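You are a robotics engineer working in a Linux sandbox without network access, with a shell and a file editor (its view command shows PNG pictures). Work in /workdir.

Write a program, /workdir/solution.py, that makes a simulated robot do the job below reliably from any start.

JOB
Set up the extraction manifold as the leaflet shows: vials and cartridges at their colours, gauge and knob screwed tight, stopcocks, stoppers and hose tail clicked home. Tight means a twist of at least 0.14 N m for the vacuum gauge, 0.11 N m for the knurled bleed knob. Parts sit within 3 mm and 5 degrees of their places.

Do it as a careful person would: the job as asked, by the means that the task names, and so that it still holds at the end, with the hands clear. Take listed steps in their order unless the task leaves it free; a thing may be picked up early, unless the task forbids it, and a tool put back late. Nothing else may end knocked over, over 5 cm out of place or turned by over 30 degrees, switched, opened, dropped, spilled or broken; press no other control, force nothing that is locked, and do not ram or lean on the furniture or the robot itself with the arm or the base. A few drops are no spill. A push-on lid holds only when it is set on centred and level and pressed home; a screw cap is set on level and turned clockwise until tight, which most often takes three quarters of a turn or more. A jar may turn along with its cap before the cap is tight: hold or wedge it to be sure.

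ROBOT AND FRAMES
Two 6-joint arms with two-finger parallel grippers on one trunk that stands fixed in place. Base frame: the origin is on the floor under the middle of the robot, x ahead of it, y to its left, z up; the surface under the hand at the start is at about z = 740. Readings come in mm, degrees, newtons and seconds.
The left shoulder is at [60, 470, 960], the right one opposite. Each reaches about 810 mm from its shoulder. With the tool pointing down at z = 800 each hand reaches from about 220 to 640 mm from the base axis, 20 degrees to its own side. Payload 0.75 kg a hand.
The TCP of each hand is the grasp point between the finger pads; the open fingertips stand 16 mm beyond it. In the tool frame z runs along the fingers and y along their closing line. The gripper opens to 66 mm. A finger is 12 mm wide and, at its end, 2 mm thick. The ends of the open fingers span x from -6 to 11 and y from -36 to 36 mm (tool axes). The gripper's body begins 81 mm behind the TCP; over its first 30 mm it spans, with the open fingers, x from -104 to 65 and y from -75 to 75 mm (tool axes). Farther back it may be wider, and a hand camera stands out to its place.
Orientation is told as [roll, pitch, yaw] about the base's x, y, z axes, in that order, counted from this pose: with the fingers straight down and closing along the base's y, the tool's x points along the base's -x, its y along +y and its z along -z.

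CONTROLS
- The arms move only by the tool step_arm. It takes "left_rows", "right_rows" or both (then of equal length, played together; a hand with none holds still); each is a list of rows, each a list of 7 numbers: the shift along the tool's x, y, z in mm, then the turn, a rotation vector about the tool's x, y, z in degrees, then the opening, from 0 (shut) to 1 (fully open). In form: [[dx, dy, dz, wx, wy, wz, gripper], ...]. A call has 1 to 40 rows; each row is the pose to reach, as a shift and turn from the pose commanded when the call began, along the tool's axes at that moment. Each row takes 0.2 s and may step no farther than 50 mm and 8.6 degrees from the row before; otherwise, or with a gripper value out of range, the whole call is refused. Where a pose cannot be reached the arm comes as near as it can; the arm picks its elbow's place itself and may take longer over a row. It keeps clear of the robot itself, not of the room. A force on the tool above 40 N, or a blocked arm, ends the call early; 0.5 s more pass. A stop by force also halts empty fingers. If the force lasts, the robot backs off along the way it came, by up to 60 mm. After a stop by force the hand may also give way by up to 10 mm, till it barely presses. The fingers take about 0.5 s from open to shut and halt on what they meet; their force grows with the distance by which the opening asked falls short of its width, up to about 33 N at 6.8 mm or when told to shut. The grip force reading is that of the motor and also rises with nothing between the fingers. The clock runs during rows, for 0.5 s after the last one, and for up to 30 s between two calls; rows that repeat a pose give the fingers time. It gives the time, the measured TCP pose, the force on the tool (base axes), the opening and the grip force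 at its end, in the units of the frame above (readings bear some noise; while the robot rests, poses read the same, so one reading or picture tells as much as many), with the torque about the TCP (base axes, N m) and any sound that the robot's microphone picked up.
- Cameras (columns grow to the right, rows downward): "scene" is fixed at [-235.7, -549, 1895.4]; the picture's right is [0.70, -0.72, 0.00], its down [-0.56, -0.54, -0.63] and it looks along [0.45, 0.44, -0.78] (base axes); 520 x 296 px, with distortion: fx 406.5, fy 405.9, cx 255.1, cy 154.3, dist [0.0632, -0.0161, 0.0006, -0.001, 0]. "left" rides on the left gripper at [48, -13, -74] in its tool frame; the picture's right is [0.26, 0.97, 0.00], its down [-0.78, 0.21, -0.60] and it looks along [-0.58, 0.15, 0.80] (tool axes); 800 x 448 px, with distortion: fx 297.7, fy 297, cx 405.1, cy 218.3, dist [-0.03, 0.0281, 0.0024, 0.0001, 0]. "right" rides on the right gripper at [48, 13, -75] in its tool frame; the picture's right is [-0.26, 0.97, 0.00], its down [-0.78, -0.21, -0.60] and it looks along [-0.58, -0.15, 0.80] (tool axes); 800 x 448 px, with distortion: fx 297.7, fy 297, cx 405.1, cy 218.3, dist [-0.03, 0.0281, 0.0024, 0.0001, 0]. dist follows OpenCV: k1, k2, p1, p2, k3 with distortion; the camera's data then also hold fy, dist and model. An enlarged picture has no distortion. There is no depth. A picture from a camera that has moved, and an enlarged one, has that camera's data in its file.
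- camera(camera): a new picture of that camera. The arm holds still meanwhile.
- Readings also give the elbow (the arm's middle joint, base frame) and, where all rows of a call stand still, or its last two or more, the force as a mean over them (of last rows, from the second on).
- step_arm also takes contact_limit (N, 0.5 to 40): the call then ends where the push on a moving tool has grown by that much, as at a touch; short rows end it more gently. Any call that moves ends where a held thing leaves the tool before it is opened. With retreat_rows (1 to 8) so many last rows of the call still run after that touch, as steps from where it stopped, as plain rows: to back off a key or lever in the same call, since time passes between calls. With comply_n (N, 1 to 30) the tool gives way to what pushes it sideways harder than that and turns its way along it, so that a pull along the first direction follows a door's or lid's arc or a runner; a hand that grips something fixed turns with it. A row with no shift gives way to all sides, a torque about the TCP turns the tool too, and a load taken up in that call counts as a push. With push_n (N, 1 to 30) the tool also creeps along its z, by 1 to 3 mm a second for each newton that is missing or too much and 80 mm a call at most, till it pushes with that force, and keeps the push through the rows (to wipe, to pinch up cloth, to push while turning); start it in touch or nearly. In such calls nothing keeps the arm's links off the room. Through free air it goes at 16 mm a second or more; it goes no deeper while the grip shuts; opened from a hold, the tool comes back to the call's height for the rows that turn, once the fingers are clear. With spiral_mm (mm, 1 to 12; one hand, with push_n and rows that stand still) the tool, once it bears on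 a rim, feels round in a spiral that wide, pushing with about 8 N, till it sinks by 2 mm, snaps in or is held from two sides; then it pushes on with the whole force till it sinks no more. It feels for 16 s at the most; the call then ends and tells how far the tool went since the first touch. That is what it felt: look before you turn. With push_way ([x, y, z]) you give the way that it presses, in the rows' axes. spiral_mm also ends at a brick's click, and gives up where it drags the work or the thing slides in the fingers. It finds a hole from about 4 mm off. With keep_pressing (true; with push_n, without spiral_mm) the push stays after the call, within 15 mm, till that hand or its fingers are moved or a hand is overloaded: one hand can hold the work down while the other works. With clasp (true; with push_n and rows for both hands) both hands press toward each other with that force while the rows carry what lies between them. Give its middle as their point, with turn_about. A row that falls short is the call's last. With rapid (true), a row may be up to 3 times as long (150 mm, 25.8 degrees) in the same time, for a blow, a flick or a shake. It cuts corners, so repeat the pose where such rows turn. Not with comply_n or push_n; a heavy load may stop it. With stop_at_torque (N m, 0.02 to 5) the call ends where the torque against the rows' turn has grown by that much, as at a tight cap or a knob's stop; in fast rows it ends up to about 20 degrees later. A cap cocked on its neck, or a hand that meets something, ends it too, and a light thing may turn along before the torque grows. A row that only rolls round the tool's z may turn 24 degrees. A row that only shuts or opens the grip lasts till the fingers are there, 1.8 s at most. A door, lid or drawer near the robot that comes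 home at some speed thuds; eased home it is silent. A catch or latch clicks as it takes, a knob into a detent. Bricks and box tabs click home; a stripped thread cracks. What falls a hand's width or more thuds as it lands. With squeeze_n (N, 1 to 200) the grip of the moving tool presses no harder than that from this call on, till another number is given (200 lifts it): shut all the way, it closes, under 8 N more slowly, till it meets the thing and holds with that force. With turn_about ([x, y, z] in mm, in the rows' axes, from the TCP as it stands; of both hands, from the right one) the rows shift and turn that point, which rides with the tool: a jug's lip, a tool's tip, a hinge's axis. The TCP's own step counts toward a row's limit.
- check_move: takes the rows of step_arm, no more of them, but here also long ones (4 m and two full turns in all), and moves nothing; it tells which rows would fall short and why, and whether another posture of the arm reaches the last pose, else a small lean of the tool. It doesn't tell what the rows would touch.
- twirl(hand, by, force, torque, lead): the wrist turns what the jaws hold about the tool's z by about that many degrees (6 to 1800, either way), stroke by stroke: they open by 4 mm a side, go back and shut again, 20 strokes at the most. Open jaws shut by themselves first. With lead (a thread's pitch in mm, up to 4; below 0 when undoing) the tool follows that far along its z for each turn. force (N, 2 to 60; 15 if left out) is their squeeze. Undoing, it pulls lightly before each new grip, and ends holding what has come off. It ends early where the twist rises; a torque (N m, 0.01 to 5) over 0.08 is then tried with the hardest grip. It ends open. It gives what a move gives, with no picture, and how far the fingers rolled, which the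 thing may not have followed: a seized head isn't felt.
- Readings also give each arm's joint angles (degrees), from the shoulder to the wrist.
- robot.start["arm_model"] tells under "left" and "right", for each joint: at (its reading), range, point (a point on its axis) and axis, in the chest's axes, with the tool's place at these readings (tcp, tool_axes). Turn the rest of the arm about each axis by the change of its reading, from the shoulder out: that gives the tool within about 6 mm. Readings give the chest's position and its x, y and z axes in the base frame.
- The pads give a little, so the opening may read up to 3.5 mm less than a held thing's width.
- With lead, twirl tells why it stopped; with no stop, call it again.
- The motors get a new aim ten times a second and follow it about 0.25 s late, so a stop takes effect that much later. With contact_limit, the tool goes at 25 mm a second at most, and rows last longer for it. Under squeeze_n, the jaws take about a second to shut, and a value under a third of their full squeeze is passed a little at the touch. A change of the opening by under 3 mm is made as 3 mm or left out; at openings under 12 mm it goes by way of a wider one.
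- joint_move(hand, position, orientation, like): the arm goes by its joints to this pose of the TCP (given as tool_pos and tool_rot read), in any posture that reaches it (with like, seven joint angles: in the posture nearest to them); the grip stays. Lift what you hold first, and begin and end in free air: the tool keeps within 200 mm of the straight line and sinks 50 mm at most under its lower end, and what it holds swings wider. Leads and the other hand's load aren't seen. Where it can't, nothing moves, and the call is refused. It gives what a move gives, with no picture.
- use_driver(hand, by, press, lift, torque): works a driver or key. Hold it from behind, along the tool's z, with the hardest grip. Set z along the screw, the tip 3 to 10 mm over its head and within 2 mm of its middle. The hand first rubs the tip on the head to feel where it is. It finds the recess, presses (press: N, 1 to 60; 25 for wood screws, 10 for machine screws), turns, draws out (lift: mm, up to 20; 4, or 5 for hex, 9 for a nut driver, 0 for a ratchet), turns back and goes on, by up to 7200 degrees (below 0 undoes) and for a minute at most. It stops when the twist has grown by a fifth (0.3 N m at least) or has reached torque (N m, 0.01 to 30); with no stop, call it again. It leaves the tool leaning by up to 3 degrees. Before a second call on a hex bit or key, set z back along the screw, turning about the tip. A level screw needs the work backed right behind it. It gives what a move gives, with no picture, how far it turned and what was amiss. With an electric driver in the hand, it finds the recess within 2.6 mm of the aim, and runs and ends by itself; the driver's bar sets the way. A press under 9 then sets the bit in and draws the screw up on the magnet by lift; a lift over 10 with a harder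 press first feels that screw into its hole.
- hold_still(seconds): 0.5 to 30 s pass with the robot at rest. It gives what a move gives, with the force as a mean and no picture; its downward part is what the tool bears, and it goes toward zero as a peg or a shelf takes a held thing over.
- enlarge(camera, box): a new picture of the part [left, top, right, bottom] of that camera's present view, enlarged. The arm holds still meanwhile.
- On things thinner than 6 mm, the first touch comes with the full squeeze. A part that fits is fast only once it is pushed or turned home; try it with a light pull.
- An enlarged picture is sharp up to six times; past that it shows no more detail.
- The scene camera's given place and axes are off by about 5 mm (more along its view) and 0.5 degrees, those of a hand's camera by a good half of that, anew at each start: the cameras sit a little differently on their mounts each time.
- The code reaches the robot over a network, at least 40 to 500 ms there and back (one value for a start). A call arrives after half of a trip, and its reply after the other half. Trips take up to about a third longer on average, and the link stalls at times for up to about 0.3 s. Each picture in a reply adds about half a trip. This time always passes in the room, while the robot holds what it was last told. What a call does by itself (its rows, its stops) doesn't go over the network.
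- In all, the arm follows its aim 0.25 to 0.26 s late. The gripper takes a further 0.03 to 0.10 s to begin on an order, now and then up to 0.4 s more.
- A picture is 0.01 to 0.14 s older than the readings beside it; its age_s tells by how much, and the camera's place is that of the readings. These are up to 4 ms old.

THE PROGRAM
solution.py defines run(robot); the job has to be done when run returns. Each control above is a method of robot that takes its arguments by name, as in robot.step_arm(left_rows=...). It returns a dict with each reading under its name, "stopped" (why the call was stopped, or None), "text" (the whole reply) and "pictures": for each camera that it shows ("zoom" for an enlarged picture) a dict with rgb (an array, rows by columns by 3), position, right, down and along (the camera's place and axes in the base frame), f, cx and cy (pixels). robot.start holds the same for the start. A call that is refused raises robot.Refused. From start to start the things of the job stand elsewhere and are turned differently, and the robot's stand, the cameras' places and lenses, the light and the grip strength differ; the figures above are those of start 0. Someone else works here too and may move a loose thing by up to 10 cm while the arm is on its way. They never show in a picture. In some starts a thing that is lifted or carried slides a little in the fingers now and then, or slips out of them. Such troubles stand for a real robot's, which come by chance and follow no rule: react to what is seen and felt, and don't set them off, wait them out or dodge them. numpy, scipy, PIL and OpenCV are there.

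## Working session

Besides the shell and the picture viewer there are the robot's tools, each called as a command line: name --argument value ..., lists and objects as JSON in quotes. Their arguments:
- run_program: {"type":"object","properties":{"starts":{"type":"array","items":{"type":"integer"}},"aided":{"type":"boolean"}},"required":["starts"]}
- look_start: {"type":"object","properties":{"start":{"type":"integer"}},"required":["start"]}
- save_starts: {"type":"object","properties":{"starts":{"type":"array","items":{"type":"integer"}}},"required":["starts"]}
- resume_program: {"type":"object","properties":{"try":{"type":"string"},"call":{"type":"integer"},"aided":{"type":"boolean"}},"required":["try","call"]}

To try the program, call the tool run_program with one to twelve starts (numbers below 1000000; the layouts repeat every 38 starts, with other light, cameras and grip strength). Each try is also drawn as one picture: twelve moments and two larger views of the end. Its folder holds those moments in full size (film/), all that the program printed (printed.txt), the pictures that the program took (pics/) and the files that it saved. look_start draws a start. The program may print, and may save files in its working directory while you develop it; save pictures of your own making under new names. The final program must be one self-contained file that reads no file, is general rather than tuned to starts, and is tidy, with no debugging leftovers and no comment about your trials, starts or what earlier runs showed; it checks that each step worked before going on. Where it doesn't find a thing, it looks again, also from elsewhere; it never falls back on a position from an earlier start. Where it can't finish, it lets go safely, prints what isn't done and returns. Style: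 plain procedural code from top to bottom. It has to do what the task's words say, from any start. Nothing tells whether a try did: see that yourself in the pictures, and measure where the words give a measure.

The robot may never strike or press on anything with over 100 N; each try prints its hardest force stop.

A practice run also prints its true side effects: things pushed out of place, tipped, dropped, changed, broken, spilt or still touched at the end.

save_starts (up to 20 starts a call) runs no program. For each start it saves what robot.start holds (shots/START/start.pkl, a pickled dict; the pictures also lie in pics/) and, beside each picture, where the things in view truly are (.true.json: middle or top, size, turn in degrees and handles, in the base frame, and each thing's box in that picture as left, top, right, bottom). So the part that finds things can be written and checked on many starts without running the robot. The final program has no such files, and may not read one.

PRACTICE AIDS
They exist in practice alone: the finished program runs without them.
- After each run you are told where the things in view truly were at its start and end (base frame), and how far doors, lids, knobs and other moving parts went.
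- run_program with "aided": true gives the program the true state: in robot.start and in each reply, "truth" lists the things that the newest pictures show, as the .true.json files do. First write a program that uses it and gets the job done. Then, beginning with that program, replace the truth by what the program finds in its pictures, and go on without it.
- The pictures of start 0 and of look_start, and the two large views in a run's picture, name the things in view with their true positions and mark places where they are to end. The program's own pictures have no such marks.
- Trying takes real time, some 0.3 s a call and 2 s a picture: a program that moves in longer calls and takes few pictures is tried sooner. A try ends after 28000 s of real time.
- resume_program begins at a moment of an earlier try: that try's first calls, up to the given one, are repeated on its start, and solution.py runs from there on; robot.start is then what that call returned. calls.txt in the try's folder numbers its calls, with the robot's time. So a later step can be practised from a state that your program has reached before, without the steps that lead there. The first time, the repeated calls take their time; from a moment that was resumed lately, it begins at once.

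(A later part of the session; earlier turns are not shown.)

```bash
cd /workdir; cat src/60_move.py src/40_calib.py
```

```text
# ------------------------------------------------------------------ driving the arms

JOINT_LOW = np.array([-100, -95, 10, -165, 16, -168]) * DEG
JOINT_HIGH = np.array([100, 64, 170, 165, 120, 168]) * DEG
SAG = np.array([0, -.2, -.1, -.7, -.27, -1]) * DEG          # per N m of weight
FRICTION = np.array([.17, .55, .15, .12, .22, .18]) * DEG   # how far a joint trails its aim
LOAD_FRICTION = np.array([0, .09, .1, 0, 0, 0]) * DEG
GIVE = np.array([.35, .32, .11, 1., .35, 2.]) * DEG         # per N m that the tool exerts


def call(control, **arguments):
    try:
        reply = getattr(S.robot, control)(**arguments)
    except S.robot.Refused as refusal:
        raise Trouble(f"{control} was refused: {refusal}")
    take_readings(reply)
    S.heard += str(reply.get("heard") or "")
    for hand, held in S.held.items():
        if held:
            held.thing.T = tool(hand) @ held.grip
    return reply


def take_readings(reply):
    for hand in HANDS:
        S.q[hand], S.width[hand] = joint_reading(reply, hand), float(reply[hand + "_width"])


def tool(hand):
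    return true_tool(hand, S.q[hand])


def joints_for(hand, T):
    """What the joints must read for the tool to be truly at T; NaN where out of reach."""
    q = backward(hand, T)
    return q - joint_errors(hand, q - S.errors[hand][:6])


def leeway(q):
    """How far (radians) the joints are from their limits and from a stretched elbow; below 0 if out of reach."""
    return np.nan_to_num(np.minimum(q - JOINT_LOW, JOINT_HIGH - q).min(-1), nan=-1.)


def lag(hand, q):
    """By how much the aim leads each joint against its weight, and by how much more to make it move."""
    torque, load = weight_torque(hand, q), S.load[hand] * 9.81 * down_torque(hand, q)
    trim = S.trim[hand]
    return SAG * torque - GIVE * load + trim.mean(0), FRICTION + LOAD_FRICTION * abs(torque + load) + (trim[1] - trim[0]) / 2


def down_torque(hand, q, point=np.zeros(3)):
    """The joints' torques (N m) for one newton downward at a point of the tool."""
    points, axes, T = chain(hand, q)
    return .001 * np.cross(apply(T, point)[..., None, :] - points, axes)[..., 2]


def rows_for(hand, aims):
    """The rows of one call for as many of the aims as fit into it, and the aim of each row."""
    origin, last, played, rows = forward(hand, S.aim[hand]), S.aim[hand], [], [np.zeros(6)]
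    for aim in aims:
        step = (gap(origin, forward(hand, aim)) - rows[-1]) / [49, 49, 49, 8.4 * DEG, 8.4 * DEG, 8.4 * DEG]
        parts = np.linspace(last, aim, 2 + int(max(norm(step[:3]), norm(step[3:])) * 1.02))[1:]
        if played and (len(rows) + len(parts) > 41 or norm(rows[-1][3:]) > 110 * DEG):
            break
        rows += list(gap(origin, forward(hand, parts)))
        played.append(len(parts))
        last = aim
    return np.array(rows[1:]) / [1, 1, 1, DEG, DEG, DEG], played


def send(hand, aims, openings=None, **options):
    """Plays aims for the joints, as a rule one a row, in as many calls as it takes."""
    openings = np.broadcast_to(S.opening[hand] if openings is None else openings, len(aims))
    while True:
        rows, played = rows_for(hand, aims)
        done = len(played)
        rows = np.c_[rows, np.repeat(np.clip(openings[:done] / FULL_OPENING, 0, 1), played)]
        reply = call("step_arm", **{hand + "_rows": rows.round(4).tolist()}, **options)
        S.aim[hand], S.opening[hand] = aims[done - 1], float(openings[done - 1])
        if "out of reach" in reply["text"]:
            reply["stopped"] = reply["stopped"] or "out of reach"
        if reply["stopped"]:
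            S.aim[hand], S.adrift[hand] = S.q[hand] + lag(hand, S.q[hand])[0], True
        aims, openings = aims[done:], openings[done:]
        if reply["stopped"] or len(aims) == 0:
            return reply


def in_steps(hand, waypoints, stride, twist):
    """Joint angles along waypoints, so that no step is longer than stride (mm) or turns more than twist (degrees)."""
    dense = np.vstack([np.linspace(a, b, 24, endpoint=False) for a, b in zip(waypoints[:-1], waypoints[1:])] + [waypoints[-1]])
    T = forward(hand, dense)
    steps = gap(T[:-1], T[1:])
    effort = np.max([norm(steps[:, :3]) / stride, norm(steps[:, 3:]) / DEG / twist, abs(np.diff(dense, axis=0)).max(1) / DEG / twist / 1.2], 0)
    way = np.r_[0, np.cumsum(effort + 1e-9)]
    marks = [0.]
    while marks[-1] < way[-1]:
        marks.append(marks[-1] + min(1., .3 + .35 * (len(marks) - 1), .2 + .45 * (way[-1] - marks[-1])))
    marks = np.array(marks[1:]) * way[-1] / marks[-1]
    return np.stack([np.interp(marks, way, dense[:, j]) for j in range(6)], 1)


def headings(start, path):
    """For each step of a path, which way each joint last had to move: -1, 0 or 1."""
    way, ways = np.zeros(6), []
    for q in path:
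        moves = abs(q - start) > FRICTION / 8
        way, start = np.where(moves, np.sign(q - start), way), np.where(moves, q, start)
        ways.append(way)
    return np.array(ways)


def follow(hand, waypoints, stride=42., twist=7., dwell=2, opening=None, learn=True, relax=True, **options):
    """Takes the joints through waypoints, leading each by its lag, and leaves them at rest in the last."""
    path = in_steps(hand, np.vstack([S.q[hand], waypoints]), stride, twist)
    way = headings(S.q[hand], path)
    sag, friction = lag(hand, path)
    aims = path + sag + way * friction
    aims = np.vstack([aims] + [aims[-1]] * dwell + [path[-1] + sag[-1]] * relax)
    openings = np.where(np.arange(len(aims)) < len(path) / 2, S.opening[hand], opening or S.opening[hand])
    reply = send(hand, aims, openings, **options)
    if learn and dwell > 1 and not reply["stopped"]:
        short = np.clip(path[-1] - S.q[hand], -FRICTION, FRICTION) * (way[-1] == [[-1], [1]])
        S.trim[hand] = np.clip(S.trim[hand] + .7 * short, -2 * FRICTION, 2 * FRICTION)
    return reply


def line_to(hand, T):
    """Waypoints that take the tool to T in a straight line."""
    way = gap(tool(hand), T)
    shares = np.linspace(0, 1, 2 + int(max(norm(way[:3]) / 12, norm(way[3:]) / (8 * DEG))))[1:]
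    q = joints_for(hand, tool(hand) @ nudge(shares[:, None] * way))
    if not np.isfinite(q).all() or abs(np.diff(np.vstack([S.q[hand], q]), axis=0)).max() > 60 * DEG:
        raise Trouble(f"the {hand} arm cannot go straight there")
    return q


def glide(hand, T, stride=10., **options):
    reply = follow(hand, line_to(hand, T), stride, 4., **options)
    if reply["stopped"]:
        raise Trouble(f"the {hand} hand was stopped: {reply['stopped']}")
    return reply


def resync(hand):
    """After a stop, gives the arm an absolute aim again, where it stands in free air."""
    if not S.adrift[hand]:
        return
    S.aim[hand], S.adrift[hand] = S.q[hand] + lag(hand, S.q[hand])[0], False
    T = forward(hand, S.aim[hand])
    angles = Rotation.from_matrix(T[:3, :3] @ TOOL_DOWN).as_euler("xyz", degrees=True)
    try:
        call("joint_move", hand=hand, position=T[:3, 3].tolist(), orientation=angles.tolist(),
             like=np.insert(S.aim[hand] / joint_signs(hand), 2, 0).tolist())
    except Trouble:
        pass


def arrive(hand, T, points, near_enough):
    """Goes to T, and corrects the joints till some points of the tool are where they should be."""
    for attempt in range(4):
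        glide(hand, T, dwell=3)
        miss = apply(T, points) - apply(tool(hand), points)
        note("  arrive", miss[norm(miss * [1, 1, .4]).argmax()])
        if norm(miss * [1, 1, .4]).max() < near_enough * (1 + .25 * attempt):
            break


def bear_down(hand, T, force, point):
    """Aims the tool at T, and beyond that by as much as makes a point of it press straight down with this force."""
    q, lower = joints_for(hand, np.array([T, shift(0, 0, -1) @ T]))
    if not np.isfinite(q + lower).all():
        raise Trouble(f"the {hand} arm cannot reach there")
    sag, friction = lag(hand, q)
    aim = q + sag + np.tanh((lower - q) / (.02 * DEG)) * friction + force * GIVE * down_torque(hand, q, point)
    return send(hand, np.array([(S.aim[hand] + aim) / 2, aim, aim, aim]))


def ease(hand):
    """Lets the arm stand without pushing."""
    return send(hand, [S.q[hand] + lag(hand, S.q[hand])[0]] * 2)


def set_fingers(hand, opening, **options):
    return send(hand, [S.aim[hand]], opening, **options)


# ------------------------------------------------------------------ where the hands and cameras truly are

# For each arm: six joint offsets, three joints' give under weight, and the camera's shift and turn on its mount.
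ARM_SLACK = np.r_[np.full(6, 3 * DEG), np.full(3, .25 * DEG), 4, 4, 6, np.full(3, .5 * DEG)]
GIVING_JOINTS = np.eye(6)[[1, 2, 4]]


def joint_errors(hand, q, errors=None):
    errors = S.errors[hand] if errors is None else errors
    return errors[:6] + errors[6:9] @ GIVING_JOINTS * weight_torque(hand, q)


def true_tool(hand, q, errors=None):
    return forward(hand, q + joint_errors(hand, q, errors))


def mount(hand, errors=None):
    """The camera's pose in the tool's frame."""
    return S.given_mount[hand] @ nudge((S.errors[hand] if errors is None else errors)[9:])


def camera_of(view):
    return true_tool(view.hand, view.q) @ mount(view.hand)


def tool_reading(reply, hand):
    R = Rotation.from_euler("xyz", reply[hand + "_tool_rot"], degrees=True).as_matrix() @ TOOL_DOWN
    return pose(R, reply[hand + "_tool_pos"])


def joint_signs(hand):
    return np.array([-SIDE[hand], 1, 1, -SIDE[hand], 1, -SIDE[hand]]) * DEG


def joint_reading(reply, hand):
    """The joint angles that give the tool's pose as it is read."""
    q = np.array(reply[hand + "_joint angles"], float)[[0, 1, 3, 4, 5, 6]] * joint_signs(hand)
    read = tool_reading(reply, hand)
    weights = np.r_[np.ones(3), np.full(3, 1 / DEG)]
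    T = forward(hand, q)
    miss = np.r_[read[:3, 3] - T[:3, 3], turn_vector(read[:3, :3] @ T[:3, :3].T)] * weights
    J = jacobian(hand, q) * weights[:, None]
    return q + np.linalg.solve(J.T @ J + np.eye(6) / DEG ** 2, J.T @ miss)


def picture_pose(picture):
    u, _, v = np.linalg.svd(np.array([picture["right"], picture["down"], picture["along"]], float).T)
    return pose(u @ v, picture["position"])


def note_sighting(view, plate, seen, firmness):
    """Keeps a plate's pose as a camera saw it (plate None: the hand's own fingers), to calibrate with."""
    blur = spread(np.eye(4), .25, .07, inv(seen)[:3, 3]) if plate else spread(np.eye(4), .1, .3)
    values, axes = np.linalg.eigh(np.linalg.inv(np.linalg.inv(firmness + 1e-6 * np.eye(6)) + blur))
    S.sightings.append(Record(hand=view.hand, q=view.q, plate=plate, seen=seen, stay=plate and plate.stay,
                              weights=(axes * np.sqrt(values.clip(0))).T))


def calibrate(rounds=3):
    """Finds the arms' errors and the plates' poses that best explain all sightings."""
    stays = list({id(s.stay): s.stay for s in S.sightings if s.plate}.values())
    slot = {id(stay): k for k, stay in enumerate(stays)}
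    size = len(ARM_SLACK)
    count = 2 * size + 6 * len(stays)
    for _ in range(rounds):
        normal, pull = np.zeros((count, count)), np.zeros(count)
        for k, hand in enumerate(HANDS):
            own = slice(k * size, (k + 1) * size)
            normal[own, own] += np.diag(ARM_SLACK ** -2)
            pull[own] -= S.errors[hand] / ARM_SLACK ** 2
            group = [s for s in S.sightings if s.hand == hand]
            if not group:
                continue
            q, seen = np.array([s.q for s in group]), np.array([s.seen for s in group])
            loose = np.array([s.plate is not None for s in group])[:, None, None]
            places = np.array([s.stay.T if s.plate else np.eye(4) for s in group])

            def misses(errors):
                return gap(places, np.where(loose, true_tool(hand, q, errors), np.eye(4)) @ mount(hand, errors) @ seen)
            miss = misses(S.errors[hand])
            slopes = np.stack([(misses(S.errors[hand] + d) - miss) / d.sum() for d in np.diag(ARM_SLACK * 1e-3)], -1)
            for s, m, slope in zip(group, miss, slopes):
                J = np.zeros((6, count))
                J[:, own] = slope
                if s.plate:
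                    J[:, 2 * size + 6 * slot[id(s.stay)]:][:, :6] = -np.eye(6)
                J, m = s.weights @ J, s.weights @ m
                s.misfit = norm(m)
                w = 1 / (1 + (s.misfit / 5) ** 2) if _ or S.calibrated else 1 / (1 + s.misfit / 5)
                normal += w * J.T @ J
                pull -= w * J.T @ m
        for k, stay in enumerate(stays):
            own, prior = slice(2 * size + 6 * k, 2 * size + 6 * k + 6), np.linalg.inv(stay.slack)
            normal[own, own] += prior
            pull[own] -= prior @ gap(level(*stay.T[:2, 3], stay.height, yaw_of(stay.T)), stay.T)
        S.doubt = np.linalg.inv(normal)
        step = S.doubt @ pull
        for k, hand in enumerate(HANDS):
            S.errors[hand] = S.errors[hand] + step[k * size:(k + 1) * size]
        for k, stay in enumerate(stays):
            stay.T = stay.T @ nudge(step[2 * size + 6 * k:][:6])
```

```bash
cd /workdir; cat tools/live.py tools/lib.py tools/mock.py tools/ed.py; python -c "import pyflakes" ; grep -n "note(" src/*.py | grep -v "^src/[0-9a-z_]*.py:[0-9]*: *note(" ; grep -n "S.tag\|\.mode" src/*.py
```

```text
"""dev harness for live experiments"""
import sys; sys.path.insert(0,'/workdir/tools')
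from lib import *
import lib, resource
LIMIT=[5000]; LOG=[]; ECHO[0]=False
class Rec:
    def __init__(s,robot): s.r=robot; s.start=robot.start; s.Refused=robot.Refused
    def __getattr__(s,k):
        def f(**kw):
            t=time.time(); r=getattr(s.r,k)(**kw)
            LOG.append((k,kw,{a:b for a,b in r.items() if a!='pictures'},time.time()-t)); CLOCK[0]=r.get('time_s',CLOCK[0])
            x=' | '.join(l for l in r.get('text','').split('\n') if l and not l.startswith(('left_','right_','chest','truth','time_s','left joints allow','right joints allow','stops so far')))
            if CLOCK[0]>LIMIT[0]: raise RuntimeError('dev time limit')
            if x and k not in('camera','enlarge'): note('   >>',len(LOG),k,x[:400])
            return r
        return f
def save(**extra): pickle.dump(dict(log=LOG,**extra),open('log.pkl','wb'))
def extra_text(r): return ' | '.join(l for l in r['text'].split('\n') if not l.startswith(('left_','right_','chest','truth')))
ALL=[]
_take=take_view
def _logged(*a,**k):
    v=_take(*a,**k); v.n=len(ALL); v.tag=getattr(S,'tag',''); v.truth=LOG[-1][2].get('truth')
    d={a:b for a,b in v.__dict__.items() if a not in('rgb','hidden','maps','blank')}; os.makedirs('views',exist_ok=True); cv2.imwrite(f'views/{v.n}.png',np.dstack([v.rgb,v.blank]),[cv2.IMWRITE_PNG_COMPRESSION,1]); d['T']={id(t):(t.kind,t.T) for t in S.things}; d['held']=S.held[v.hand] and (S.held[v.hand].thing.kind,S.held[v.hand].grip); d['t']=CLOCK[0]; d['call']=len(LOG); ALL.append(d); return v
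lib.take_view=take_view=_logged
def dump(**extra):
    st={k:v for k,v in S.__dict__.items() if k not in('robot','views','likeness')}
    pickle.dump(dict(log=LOG,views=ALL,state=st,kept=[v.n for v in S.views],truth=S.robot.start.get('truth'),**extra),open('log.pkl','wb'))
def truth_of(name): return [o for o in S.robot.start['truth'] if name in o['name']]

def all_truth():
    T={}
    for r in [S.robot.start]+[l[2] for l in LOG]:
        for o in r.get('truth') or []: T[(o['name'],*o['centre'])]=o
    return list(T.values())
def guarded(fn):
    import traceback
    def run(robot):
        try: fn(Rec(robot))
        except Exception: print("".join(traceback.format_exc().splitlines(True)[-1:])); note(traceback.format_exc())
        print('cpu',round(time.process_time()),'calls',len(LOG),'MB',resource.getrusage(0).ru_maxrss//1000); dump()
    return run
def start_no(): return int(os.getcwd().split('start')[-1])
def warm(robot,run):
    begin(robot)
    st=pickle.load(open(f'/workdir/runs/{run}_start{start_no()}/log.pkl','rb'))['state']
    for k in('errors','things','sightings','calibrated','doubt','unknown','table_top'): setattr(S,k,st[k])
    for h in HANDS: learn_colours(h,st['gain'][h])
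    for t in S.things: t.shape=SHAPES[t.kind] if t.kind in SHAPES else t.shape; t.tried=[]; t.home=None; t.sure=t.fast=t.handle_seen=False; t.turned=0.
MOCK='/tmp/m_start' in os.getcwd()
def save_warm(name='W'):
    os.makedirs(f'/workdir/runs/{name}_start{start_no()}',exist_ok=True)
    pickle.dump(dict(state={k:v for k,v in S.__dict__.items() if k not in('robot','views','likeness')},views=[],kept=[],truth=None),open(f'/workdir/runs/{name}_start{start_no()}/log.pkl','wb'))
"""dev: load the src parts as one namespace"""
import glob, sys, pickle, time, json, os
os.environ.setdefault('OMP_NUM_THREADS','1'); os.environ.setdefault('OPENBLAS_NUM_THREADS','1')
import numpy as np, cv2
np.set_printoptions(precision=2,suppress=True,linewidth=190)
cv2.setNumThreads(1)
NOTES=[]; ECHO=[True]; CLOCK=[0]
def note(*a):
    line=f'{CLOCK[0]:.0f} '+' '.join(f'{x:.2f}' if isinstance(x,(float,np.floating)) else str(x) for x in a)
    if ECHO[0]: print(line)
    else:
        with open('notes.txt','a') as f: f.write(line+'\n')
for _f in sorted(glob.glob('/workdir/src/[0-9]*.py')): exec(compile(open(_f).read(),_f,'exec'),globals())
def overlay(view,T,shape,im=None,k=1,marks=True,reach=3):
    im=cv2.resize(view.rgb[...,::-1],None,fx=k,fy=k,interpolation=cv2.INTER_CUBIC) if im is None else im
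    e=find_edges(view,T,shape,reach); uv=pixels(view,apply(T,e.X))
    for p,t,w in zip(uv,e.target,e.weight):
        good=w>.4 and norm(p-t)<1+view.f/900
        cv2.circle(im,tuple(np.rint(((p+.5)*k-.5)*16).astype(int)),12,(0,255,0) if good else (255,0,255),-1,cv2.LINE_AA,4)
    return im
def crop(view,T,shape,im,k=1,m=15):
    uv=pixels(view,apply(T,np.vstack([p.points for p in shape])))*k
    a=np.maximum(uv.min(0)-m,0).astype(int); b=(uv.max(0)+m).astype(int)
    return im[a[1]:max(b[1],a[1]+1),a[0]:max(b[0],a[0]+1)]
def sheet(ims,cols,w,h,out='/workdir/v/m.png',labels=None):
    rows=(len(ims)+cols-1)//cols; o=np.zeros((rows*h,cols*w,3),np.uint8)
    for k,i in enumerate(ims):
        if i.size==0: continue
        s=min(w/i.shape[1],h/i.shape[0]); i=cv2.resize(i,(max(1,int(i.shape[1]*s)),max(1,int(i.shape[0]*s))),interpolation=cv2.INTER_AREA if s<1 else cv2.INTER_CUBIC)
        r,c=divmod(k,cols); o[r*h:r*h+i.shape[0],c*w:c*w+i.shape[1]]=i
        if labels: cv2.putText(o,str(labels[k]),(c*w+3,r*h+14),0,0.45,(0,255,255),1,cv2.LINE_AA)
    cv2.imwrite(out,o)
def load_run(run,names=None):
    import ana
    L=pickle.load(open(f'/workdir/runs/{run}/log.pkl','rb')); st=L[0][2]
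    S.errors={h:np.zeros(15) for h in HANDS}; S.gain={h:np.ones(3) for h in HANDS}; S.sightings=[]; S.calibrated=False; S.likeness={}; S.shyness=.01
    S.given_mount={h:inv(tool_reading(st,h))@picture_pose(st['pictures'][h]) for h in HANDS}
    V=[]
    for p in ana.pics(run):
        h=p['hand']
        if h=='scene': continue
        v=make_view(h,p,backward_near(h,picture_pose(p)@inv(S.given_mount[h]),joint_reading(p['rd'],h)),p['rd'][h+'_width']); v.name=p.get('name'); v.zoom=p['zoom']; v.truth=p.get('truth'); V.append(v)
    for h in HANDS:
        if any(v.hand==h for v in V): learn_colours(h,table_gain([v for v in V if v.hand==h]))
    return st,V
def grid_(l,w,n,m,at=(0,0)): return np.stack(np.meshgrid(np.linspace(-l/2,l/2,n),np.linspace(-w/2,w/2,m)),-1).reshape(-1,2)+at
def ring_(l,w,n,m,at=(0,0)):
    g=grid_(l,w,n,m); return g[(abs(g[:,0])>l/2-1)|(abs(g[:,1])>w/2-1)]+at
def tune(fn,x0,V,Ts,free_pose=True,reaches=(5,3,2),sig=3.,names=None):
    """shape dimensions from views; Ts: poses in the cameras' frames"""
    x=np.array(x0,float); x0=x.copy(); Ts=list(Ts); n=len(x)
    for reach in reaches:
        sh=fn(x); N=np.eye(n)/sig**2; g=(x0-x)/sig**2; res=[]; var=[fn(x+.05*d) for d in np.eye(n)]
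        for k,v in enumerate(V):
            if free_pose: Ts[k]=fit_shape([v],[np.eye(4)],sh,Ts[k],spread(Ts[k],5,2),(reach,)).T
            T=Ts[k]; e=find_edges(v,T,sh,reach)
            if len(e.X)<5: continue
            miss,Jp=edge_equations(v,T,e); uv=pixels(v,apply(T,e.X))
            def dist(p):
                H=cv2.convexHull(pixels(v,apply(T,p.points)).astype(np.float32)); return np.array([cv2.pointPolygonTest(H,(float(a),float(b)),True) for a,b in uv])
            D=np.array([dist(p) for p in sh]); own=abs(D).argmin(0); J=np.zeros((len(uv),n))
            for j in range(n):
                for i,p in enumerate(var[j]):
                    if (own==i).any() and not np.array_equal(p.points,sh[i].points): J[own==i,j]=((dist(p)-D[i])/.05)[own==i]
            w=e.weight/(1+(miss/(reach/3))**2); A=np.c_[J,Jp]; H=A.T@(A*w[:,None]); b=A.T@(w*miss)
            if free_pose:
                K=H[:n,n:]@np.linalg.inv(H[n:,n:]+np.linalg.inv(spread(T,5,2))); N+=H[:n,:n]-K@H[n:,:n]; g+=b[:n]-K@b[n:]
            else: N+=H[:n,:n]; g+=b[:n]
            res+=list(abs(miss[e.weight>.5]))
        x=x+np.linalg.solve(N,g)
    print('tuned',x,'+-',np.sqrt(np.diag(np.linalg.inv(N)))*.5,'res',np.round(np.median(res),2),len(res))
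    return x,Ts
def restore(run,only=None):
    D=pickle.load(open(f'/workdir/runs/{run}/log.pkl','rb')); S.__dict__.clear(); S.__dict__.update(D['state']); S.likeness={}
    for h in S.gain: learn_colours(h,S.gain[h])
    V=[]
    for d in D['views']:
        v=Record(**{k:x for k,x in d.items() if k not in('png','blank')}); v.maps={}; V.append(v)
        if 'png' in d: v.rgb=cv2.imdecode(d['png'],1); v.blank=np.unpackbits(d['blank']).reshape(448,800); v.hidden=finger_mask(v,(-1,1),3)
        elif only is None or v.n in only: im=cv2.imread(f'/workdir/runs/{run}/views/{v.n}.png',-1); v.rgb=im[...,:3].copy(); v.blank=im[...,3].copy(); v.hidden=finger_mask(v,(-1,1),3)
    S.views=[V[k] for k in D['kept']]
    for t in S.things: t.shape=SHAPES[t.kind] if t.kind in SHAPES else t.shape
    return D,V
def report_cal(free=True,rows=True):
    if free:
        for t in S.things:
            if t.kind in PLATES: t.stay.slack=spread(t.T,[100,100,10],[.1,.1,50])
    calibrate(8)
    for h in HANDS: print(h,S.errors[h]*np.r_[[57.3]*9,1,1,1,[57.3]*3])
    print({t.kind:np.round(t.stay.T[2,3]-t.stay.height,1).item() for t in S.things if t.kind in PLATES})
    for s in S.sightings:
        if s.plate:
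            m=gap(s.stay.T,true_tool(s.hand,s.q)@mount(s.hand)@s.seen); 
            if rows: print(s.hand,s.plate.kind,round(s.misfit,1),np.r_[s.stay.T[:3,:3]@m[:3],s.stay.T[:3,:3]@m[3:]/DEG],weight_torque(s.hand,s.q)[1:3])
    print('misfit',np.percentile([s.misfit for s in S.sightings],[50,80,100]))
def probe(*a): pass
"""dev: a kinematic stand-in for the robot, to catch plain errors"""
import sys; sys.path.insert(0,'/workdir/tools')
from lib import *
class Mock:
    class Refused(Exception): pass
    def __init__(s,n):
        s.start=pickle.load(open(f'/workdir/shots/{n}/start.pkl','rb')); s.t=0; s.n=0
        s.q={h:joint_reading(s.start,h) for h in HANDS}; s.aim=dict(s.q); s.w={h:66. for h in HANDS}; s.stop={h:0. for h in HANDS}
    def reply(s):
        r=dict(time_s=s.t,stopped=None,text='',pictures={})
        for h in HANDS:
            T=forward(h,s.q[h]); r[h+'_tool_pos']=T[:3,3].round(1); r[h+'_tool_rot']=Rotation.from_matrix(T[:3,:3]@TOOL_DOWN).as_euler('xyz',degrees=True).round(1)
            r[h+'_joint angles']=np.insert(s.q[h]/joint_signs(h),2,0).round(1); r[h+'_width']=s.w[h]; r[h+'_contact_force']=[0,0,0]; r[h+'_torque']=[0,0,.4*(hasattr(s,'thing') and s.thing.kind in THREADS and S.opening[h]==0 and s.thing.turned>2*np.pi*THREADS[s.thing.kind].turns-.3)]; r[h+'_grasp_force']=0
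        return r
    def go(s,h,aim):
        s.aim[h]=aim; sag,fr=lag(h,s.q[h]); s.q[h]=np.clip(s.q[h],aim-sag-fr,aim-sag+fr); s.t+=.2
    def step_arm(s,left_rows=None,right_rows=None,**k):
        text=''
        if 'stop_at_torque' in k and s.thing.turned>2*np.pi*THREADS[s.thing.kind].turns-.3: s.t+=1; return {**s.reply(),'stopped':'torque'}
        for h,rows in(('left',left_rows),('right',right_rows)):
            if rows is None: continue
            assert 1<=len(rows)<=40; T0=forward(h,s.aim[h]); rows=np.array(rows,float); d=np.diff(np.vstack([np.zeros(7),rows]),axis=0)
            assert np.isfinite(rows).all() and norm(d[:,:3]).max()<=50 and norm(d[:,3:6]).max()<=8.6 and 0<=rows[:,6].min() and rows[:,6].max()<=1
            for r in rows:
                a=backward_near(h,T0@nudge(r[:6]*[1,1,1,DEG,DEG,DEG]),s.aim[h])
                if not np.isfinite(a).all(): text='out of reach'; break
                s.go(h,a); s.w[h]=r[6]*66 if r[6]>0 else s.stop[h]
        s.t+=.8; s.n+='stop_at_torque' in k
        return {**s.reply(),'text':text,'stopped':None}
    def joint_move(s,hand,position,orientation,like=None):
        s.go(hand,backward_near(hand,pose(Rotation.from_euler('xyz',orientation,degrees=True).as_matrix()@TOOL_DOWN,position),s.q[hand])); return s.reply()
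    def hold_still(s,seconds): s.t+=seconds; return s.reply()
    def twirl(s,**k): return s.reply()
    def check_move(s,**k): return s.reply()
    def camera(s,camera,name=None,z=1):
        p=dict(s.start['pictures'][camera]); T=forward(camera,s.q[camera])@S.given_mount[camera]; s.t+=.6
        p.update(position=T[:3,3],right=T[:3,0],down=T[:3,1],along=T[:3,2]); return {'pictures':{name or camera:p}}
    def enlarge(s,camera,box):
        assert 0<=box[0]<box[2]<=800 and 0<=box[1]<box[3]<=448,box
        return s.camera(camera,'zoom')
if __name__=='__main__':
    n=int(sys.argv[1]); os.makedirs(f'/tmp/m_start{n}',exist_ok=True); os.chdir(f'/tmp/m_start{n}'); os.system('rm -f notes.txt')
    G={}; exec(compile(open('/workdir/solution.py').read(),'solution.py','exec'),G); m=Mock(n); import lib
    _reach=lib.reach_for
    def reach_for(thing,move): m.thing=thing; m.stop[move.hand]=2*move.radius-1; return _reach(thing,move)
    lib.reach_for=reach_for; _refit=lib.refit; _plate=lib.refit_plate; _insp=lib.inspect; _press=lib.press; _grip=lib.check_grip
    def refit(hand,thing): T=thing.T; _refit(hand,thing); thing.T=T; return True
    def refit_plate(v,p): T=p.T; _plate(v,p); lib.move_plate(p,T); return True
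    def inspect(k,p,e,t=None): _insp(k,p,e,t); return Record(T=t.T,mode=t.mode,rating=1.)
    def press(*a): _press(*a); S.heard='snap'; return True
    def check_grip(h): g=S.held[h].grip; _grip(h); S.held[h].grip=g; S.held[h].thing.handle_seen=True; return True
    lib.refit=refit; lib.refit_plate=refit_plate; lib.inspect=inspect; lib.press=press; lib.check_grip=check_grip
    G['run'](m); print('mock time',round(m.t))
def sub(p,*pairs):
    p='/workdir/'+p; s=open(p).read()
    for a,b in pairs:
        assert s.count(a)>=1,(p,a)
        s=s.replace(a,b)
    open(p,'w').write(s)
def swap(p,start,end,new):
    p='/workdir/'+p; s=open(p).read(); i=s.index(start); j=s.index(end,i+1) if end else len(s)
    open(p,'w').write(s[:i]+new+s[j:])
src/50_find.py:231:                fit.mode, fit.height, fit.score, fit.views = mode, height, score, shown
src/72_parts.py:71:    thing.T, thing.mode, thing.handle_seen = fit.T, fit.mode, getattr(fit, "handle_seen", False)
src/72_parts.py:72:    note("seen", thing.kind, fit.mode and fit.mode.name, fit.rating, middle_of(thing).round(), round(angle_between(fit.T[:3, 2], EZ) / DEG))
src/72_parts.py:84:        fit.mode, fit.rating = thing.mode, fit.rating + .02
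src/72_parts.py:86:    note("  inspect", kind, point.round(), [(f.mode and f.mode.name, round(float(f.rating), 2)) for f in fits[:3]])
src/75_grips.py:184:         "direct", min(m[0] for m in moves[:2]), place is not goal and (place.mode and place.mode.name, pose_at(place)[:3, 3].round()))
src/90_job.py:57:    thing.T, thing.mode, thing.sure = pose(swing(thing.T[:3, 2], seat[:3, 2]) @ thing.T[:3, :3], seat[:3, 3]), place.mode, False
src/90_job.py:207:            S.tag = kindTraceback (most recent call last):
  File "<string>", line 1, in <module>
    import pyflakes
ModuleNotFoundError: No module named 'pyflakes'
```

```bash
cd /workdir; cat src/30_views.py
```

```text
# ------------------------------------------------------------------ pictures

TABLE_TINT = np.array([140., 165., 190.])
# For each material, as seen where the table has the tint above: the ranges of
# log brightness, log (red / green) and log (blue / green), and how fast the likeness falls outside them.
MATERIALS = {
    "table": [((4.75, 5.45, .15), (-.21, -.135, .025), (.11, .17, .025))],
    "tray": [((4.45, 4.8, .1), (-.1, -.04, .025), (.06, .12, .025)), ((3.7, 4.45, .12), (-.125, -.06, .02), (.02, .13, .02))],
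    "block": [((4.8, 5.25, .12), (-.09, -.02, .025), (.03, .09, .025)), ((4.05, 4.8, .1), (-.13, -.07, .02), (.05, .13, .02))],
    "white": [((5.15, 6., .2), (-.05, .07, .025), (-.05, .05, .025))],
    "pale": [((4.6, 6., .2), (-.05, .07, .025), (-.06, .04, .025))],
    "milky": [((3.8, 6., .2), (-.05, .07, .025), (-.06, .04, .025))],
    "clear": [((2., 6., .3), (-.05, .2, .025), (-.2, .04, .025))],
    "ground": [((4.5, 5.45, .12), (-.21, -.135, .025), (.11, .17, .025)), ((4.42, 4.8, .1), (-.1, -.055, .02), (.07, .12, .02))],
    "black": [((2., 4.1, .12), (-.12, .08, .05), (-.05, .16, .05)), ((4.1, 4.45, .08), (-.05, .02, .015), (0, .06, .015))],
    "hole": [((2., 5., .2), (-.1, .1, .06), (-.1, .15, .06))],
    "glass": [((4.5, 5.4, .2), (-.16, -.05, .025), (.02, .1, .025))],
    "red": [((4., 5.4, .2), (.55, 1.6, .15), (-.15, .25, .07))],
    "orange": [((4., 5.4, .2), (.35, .9, .1), (-.8, -.22, .07))],
    "yellow": [((4.3, 5.5, .2), (.05, .3, .07), (-1.8, -.6, .18))],
    "brass": [((2.9, 5.6, .2), (.05, .35, .07), (-1.3, -.35, .12))],
    "green": [((3.8, 5.2, .2), (-1.4, -.45, .12), (-.7, -.2, .1))],
    "blue": [((3.8, 5.2, .2), (-.8, -.2, .1), (.45, 1.2, .1))],
}
STUFF = {name: k for k, name in enumerate(MATERIALS)}
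AROUND = np.array([STUFF["table" if name in ("tray", "block") else "ground"] for name in STUFF])
FAINT = np.array([{"clear": 1, "black": .55, "milky": .55}.get(name, 0) for name in STUFF])  # may be told by contrast alone


def learn_colours(hand, gain):
    """Tabulates, for a camera with this cast, how much each colour looks like each material."""
    rgb = np.indices((64, 64, 64), np.float32).reshape(3, -1) * 4 + 1.5
    r, g, b = rgb * np.float32(gain)[:, None] + 12
    tinted = np.maximum(np.clip((250 - rgb.max(0)) / 10, 0, 1), rgb.min(0) < 205)
    tones = np.log((r + g + b) / 3), tinted * np.log(r / g), tinted * np.log(b / g)
    table = []
    for looks in MATERIALS.values():
        beyond = np.min([sum(((t - t.clip(low, high)) / fall) ** 2 for t, (low, high, fall) in zip(tones, ranges))
                         for ranges in looks], 0)
        table.append((255 / (1 + .25 * beyond) ** 2).astype(np.uint8))
    S.gain[hand] = gain
    S.likeness[hand] = np.array(table)


def colour_codes(rgb):
    levels = rgb.astype(np.int32) >> 2
    return levels[..., 0] << 12 | levels[..., 1] << 6 | levels[..., 2]


def suits(hand, codes, inner, outer):
    """From -1 to 1: how much more colours look like the inner material than like the outer one."""
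    return (S.likeness[hand][inner, codes] - S.likeness[hand][outer, codes].astype(np.float32)) / 255


def make_view(hand, picture, q, width):
    """A picture without distortion, with the arm's state and a mask of the fingers."""
    rgb, f = np.ascontiguousarray(picture["rgb"]), float(picture["f"])
    centre = np.array([picture["cx"], picture["cy"]], float)
    blank = np.zeros(rgb.shape[:2], np.uint8)
    if np.any(picture.get("dist", 0)):
        lens, plain = (np.array([[f, 0, centre[0]], [0, fy, centre[1]], [0, 0, 1]]) for fy in (picture.get("fy", f), f))
        maps = cv2.initUndistortRectifyMap(lens, np.array(picture["dist"], float), None, plain, blank.shape[::-1], cv2.CV_32F)
        rgb = cv2.remap(rgb, *maps, cv2.INTER_CUBIC, borderMode=cv2.BORDER_REPLICATE)
        blank = cv2.remap(blank, *maps, cv2.INTER_NEAREST, borderValue=1)
    view = Record(hand=hand, rgb=rgb, blank=blank, f=f, centre=centre, q=np.array(q), width=width, maps={})
    view.hidden = finger_mask(view, (-1, 1), 3)
    return view


def pixels(view, X):
    """Where points, given in the camera's frame, lie in the picture."""
    return X[..., :2] / np.maximum(X[..., 2:], 1.) * view.f + view.centre


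def sample(image, uv):
    uv = np.asarray(uv, np.float32)
    flat = uv.reshape(-1, uv.shape[-2], 2)
    values = cv2.remap(image, flat[..., 0], flat[..., 1], cv2.INTER_LINEAR, borderMode=cv2.BORDER_REPLICATE)
    return values.reshape(uv.shape[:-1] + image.shape[2:])


def look_up(image, uv, outside):
    u, v = np.moveaxis(np.rint(uv).astype(int), -1, 0)
    inside = (u >= 2) & (u < image.shape[1] - 2) & (v >= 2) & (v < image.shape[0] - 2)
    return np.where(inside, image[v * inside, u * inside], outside)


def back_to_front(pieces, eye):
    least, most = np.array([p.least for p in pieces]), np.array([p.most for p in pieces])
    beyond = least[:, None] >= most - .005
    before = (beyond & (eye > most)).any(2) | (beyond.transpose(1, 0, 2) & (eye < least)).any(2)
    before = before & ~before.T | ((most[:, 2] == least[:, 2]) & (eye[2] > most[:, 2]))[:, None] & (np.arange(len(pieces)) == 0)
    before[0, 0] = False
    left, order = list(range(len(pieces))), []
    while left:
        order.append(pieces[left.pop(int(before[left][:, left].sum(1).argmin()))])
    return order


def paint(view, T, shape):
    """Draws a shape whose pose in the camera's frame is T: which piece each pixel shows, and their outlines."""
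    order = back_to_front([p for p in shape if p.stuff], inv(T)[:3, 3])
    labels, outlines = np.zeros(view.rgb.shape[:2], np.uint8), []
    for p in order:
        X = apply(T, p.points)
        ahead = X[:, 2] > 4
        if ahead.sum() < 3:
            continue
        uv = pixels(view, X[ahead])
        hull = cv2.convexHull(uv.astype(np.float32), returnPoints=False)[:, 0]
        outlines.append((p.stuff, p.points[ahead][hull], uv[hull]))
        cv2.fillConvexPoly(labels, np.rint(uv[hull].clip(-2e4, 2e4) * 16).astype(np.int32), len(outlines), shift=4)
    return labels, outlines


def finger_mask(view, sides, margin):
    shape = [p for side in sides for p in finger(side, view.width)]
    mask = (paint(view, inv(mount(view.hand)), shape)[0] > 0).astype(np.uint8)
    return cv2.dilate(mask, np.ones((2 * margin + 1,) * 2, np.uint8)) | view.blank


def outline_marks(view, T, shape, spacing):
    """Points along the edges that the shape should show, with their outward normals and both sides' materials."""
    labels, outlines = paint(view, T, shape)
    found = []
    for k, (stuff, X, uv) in enumerate(outlines):
        X, uv = np.vstack([X, X[:1]]), np.vstack([uv, uv[:1]])
        steps = np.diff(uv, axis=0)
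        way = np.r_[0, np.cumsum(norm(steps))]
        count = int(np.clip(way[-1] / spacing, 10, 600))
        at = (np.arange(count) + .5) * way[-1] / count
        side = np.minimum(np.searchsorted(way, at) - 1, len(steps) - 1)
        share = ((at - way[side]) / (norm(steps)[side] + 1e-9))[:, None]
        found.append(np.c_[X[side] * (1 - share) + X[side + 1] * share, unit(steps[side] @ [[0, -1], [1, 0]]),
                           np.full(count, k + 1)])
    found = np.vstack(found) if found else np.zeros((0, 6))
    X, normal, label = found[:, :3], found[:, 3:5], found[:, 5].astype(int)
    uv = pixels(view, apply(T, X))
    inner, outer = look_up(labels, uv - 1.5 * normal, 255), look_up(labels, uv + 1.5 * normal, 255)
    stuffs = np.full(256, -1)
    stuffs[1:len(outlines) + 1] = [STUFF[o[0]] for o in outlines]
    keep = (inner == label) & (outer < label) & (stuffs[inner] != stuffs[outer]) & (look_up(view.hidden, uv, 1) == 0)
    inner, outer = stuffs[inner[keep]], stuffs[outer[keep]]
    return X[keep], uv[keep], normal[keep], inner, np.where(outer < 0, AROUND[inner], outer)


def find_edges(view, T, shape, reach):
    """Seeks each expected edge within reach (pixels) along its normal."""
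    X, uv, normal, inner, outer = outline_marks(view, T, shape, max(5., min(reach, 10)))
    edges = Record(X=X, normal=normal, target=uv, weight=np.zeros(len(X)), offset=np.zeros(len(X)))
    if len(X) == 0:
        return edges
    step = max(.5, reach / 12)
    pad, half = max(2, int(round(2.5 / step)) + 1), max(1, int(round(1 / step)))
    s = np.arange(-int(reach / step) - pad, int(reach / step) + pad + 1) * step
    track = uv[:, None] + normal[:, None] * s[:, None]
    along = (normal @ [[0, 1], [-1, 0]])[:, None] * 1.2
    rgb = sum(sample(view.rgb, track + k * along).astype(np.float32) for k in (-1, 0, 1)) / 3
    fit = suits(view.hand, colour_codes(rgb), inner[:, None], outer[:, None])
    shut = look_up(view.hidden, track, 1) > 0
    rgb *= S.gain[view.hand].astype(np.float32)
    slope, light_slope = (norm((v[:, 2 * half:] - v[:, :-2 * half])[:, pad - half:half - pad]) for v in (rgb, rgb ** 1.5))
    change = np.clip(fit[:, :-2 * pad] - fit[:, 2 * pad:], 0, 1.2) * (fit[:, :-2 * pad] > -.3)
    farther = np.maximum.accumulate(np.pad(slope, ((0, 0), (0, pad + half)))[:, ::-1], 1)[:, ::-1][:, pad + half:]
    outermost = (outer == STUFF["ground"]) * FAINT[inner]
    change = np.maximum(change, outermost[:, None] / (1 + (farther / 12) ** 2))
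    change = change * ~(shut[:, :-2 * pad] | shut[:, 2 * pad:])
    s = s[pad:-pad]
    best = (change * slope / (slope + 30) / (1 + .5 * (s / reach) ** 2)).argmax(1)
    near = abs(s - s[best][:, None]) <= max(1.6, step)
    mass = (np.maximum(light_slope - .6 * (light_slope * near).max(1)[:, None], 0) + 1e-9) * near
    edges.offset = (mass * s).sum(1) / mass.sum(1)
    edges.target = uv + normal * edges.offset[:, None]
    edges.weight = np.clip(change[np.arange(len(X)), best] * 2 - .2, 0, 1) * np.clip((slope * near).max(1) / 10 - .5, 0, 1)
    return edges


def edge_equations(view, T, edges):
    """How far the edges lie off, and how that changes with a small shift and turn of the thing in its own axes."""
    X = apply(T, edges.X)
    miss = dot(edges.target - pixels(view, X), edges.normal)
    pull = np.c_[edges.normal, -dot(edges.normal, X[:, :2]) / X[:, 2]] * (view.f / X[:, 2:]) @ T[:3, :3]
    return miss, np.c_[pull, np.cross(edges.X, pull)]


def fit_shape(views, cameras, shape, T, slack, reaches=(12, 6, 3, 2), play=0.):
    """Moves the pose T till the shape's edges meet those in the views.

    slack (6 x 6) is the covariance of T, and play (mm) is by how much the views may disagree. Gives the pose, the share of the edges
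    that agree with it in each view, and how firmly they hold it (6 x 6)."""
    first, prior, girth = T, np.linalg.inv(slack), shape[0].half[:2].max()
    for reach in reaches:
        found = [find_edges(v, inv(C) @ T, shape, reach) for v, C in zip(views, cameras)]
        for scale in (.6 * reach, .3 * reach, .18 * reach, .18 * reach):
            firmness, pull, shares, counts = np.zeros((6, 6)), np.zeros(6), [], []
            for v, C, edges in zip(views, cameras, found):
                miss, J = edge_equations(v, inv(C) @ T, edges)
                w = edges.weight / (1 + (miss / scale) ** 2) ** 1.5 / max(.6, .4 * reach) ** 2
                own, sight, blur = J.T @ (J * w[:, None]), apply(inv(T), C[:3, 3]), np.zeros((6, 6))
                blur[:3, :3] = np.eye(3) * (.6 * play) ** 2 + np.outer(sight, sight) * (.07 / girth) ** 2  # sizes are not exact
                trust = np.linalg.inv(np.eye(6) + own @ blur)
                firmness += trust @ own
                pull += trust @ J.T @ (w * miss)
                shares.append((edges.weight * (abs(miss) < 1 + v.f / 900 + play * v.f / norm(T[:3, 3] - C[:3, 3]))).sum() / (len(miss) + 3))
                counts.append(len(miss))
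            T = T @ nudge(np.linalg.solve(firmness + prior, pull - prior @ gap(first, T)))
    return Record(T=T, shares=np.array(shares), counts=np.array(counts), firmness=firmness,
                  share=np.dot(shares, counts) / (sum(counts) + 5))


def spread(T, place, angle, pivot=np.zeros(3)):
    """The covariance, in T's own axes, of shifts (mm) and turns about a pivot (degrees) along the axes that T is given in."""
    lever = np.eye(6)
    lever[:3, 3:] = np.cross(np.eye(3), pivot)
    R = lever @ np.kron(np.eye(2), T[:3, :3].T)
    return R @ np.diag(np.r_[np.broadcast_to(place, 3), np.broadcast_to(angle, 3) * DEG] ** 2) @ R.T


def masked(view, things):
    """The view with all that the things cover marked as hidden."""
    camera, hidden = inv(camera_of(view)), view.hidden
    for thing in things:
        hidden = hidden | cv2.dilate(np.minimum(paint(view, camera @ thing.T, thing.shape)[0], 1), np.ones((9, 9), np.uint8))
    return Record(**{**vars(view), "hidden": hidden, "maps": {}})
```

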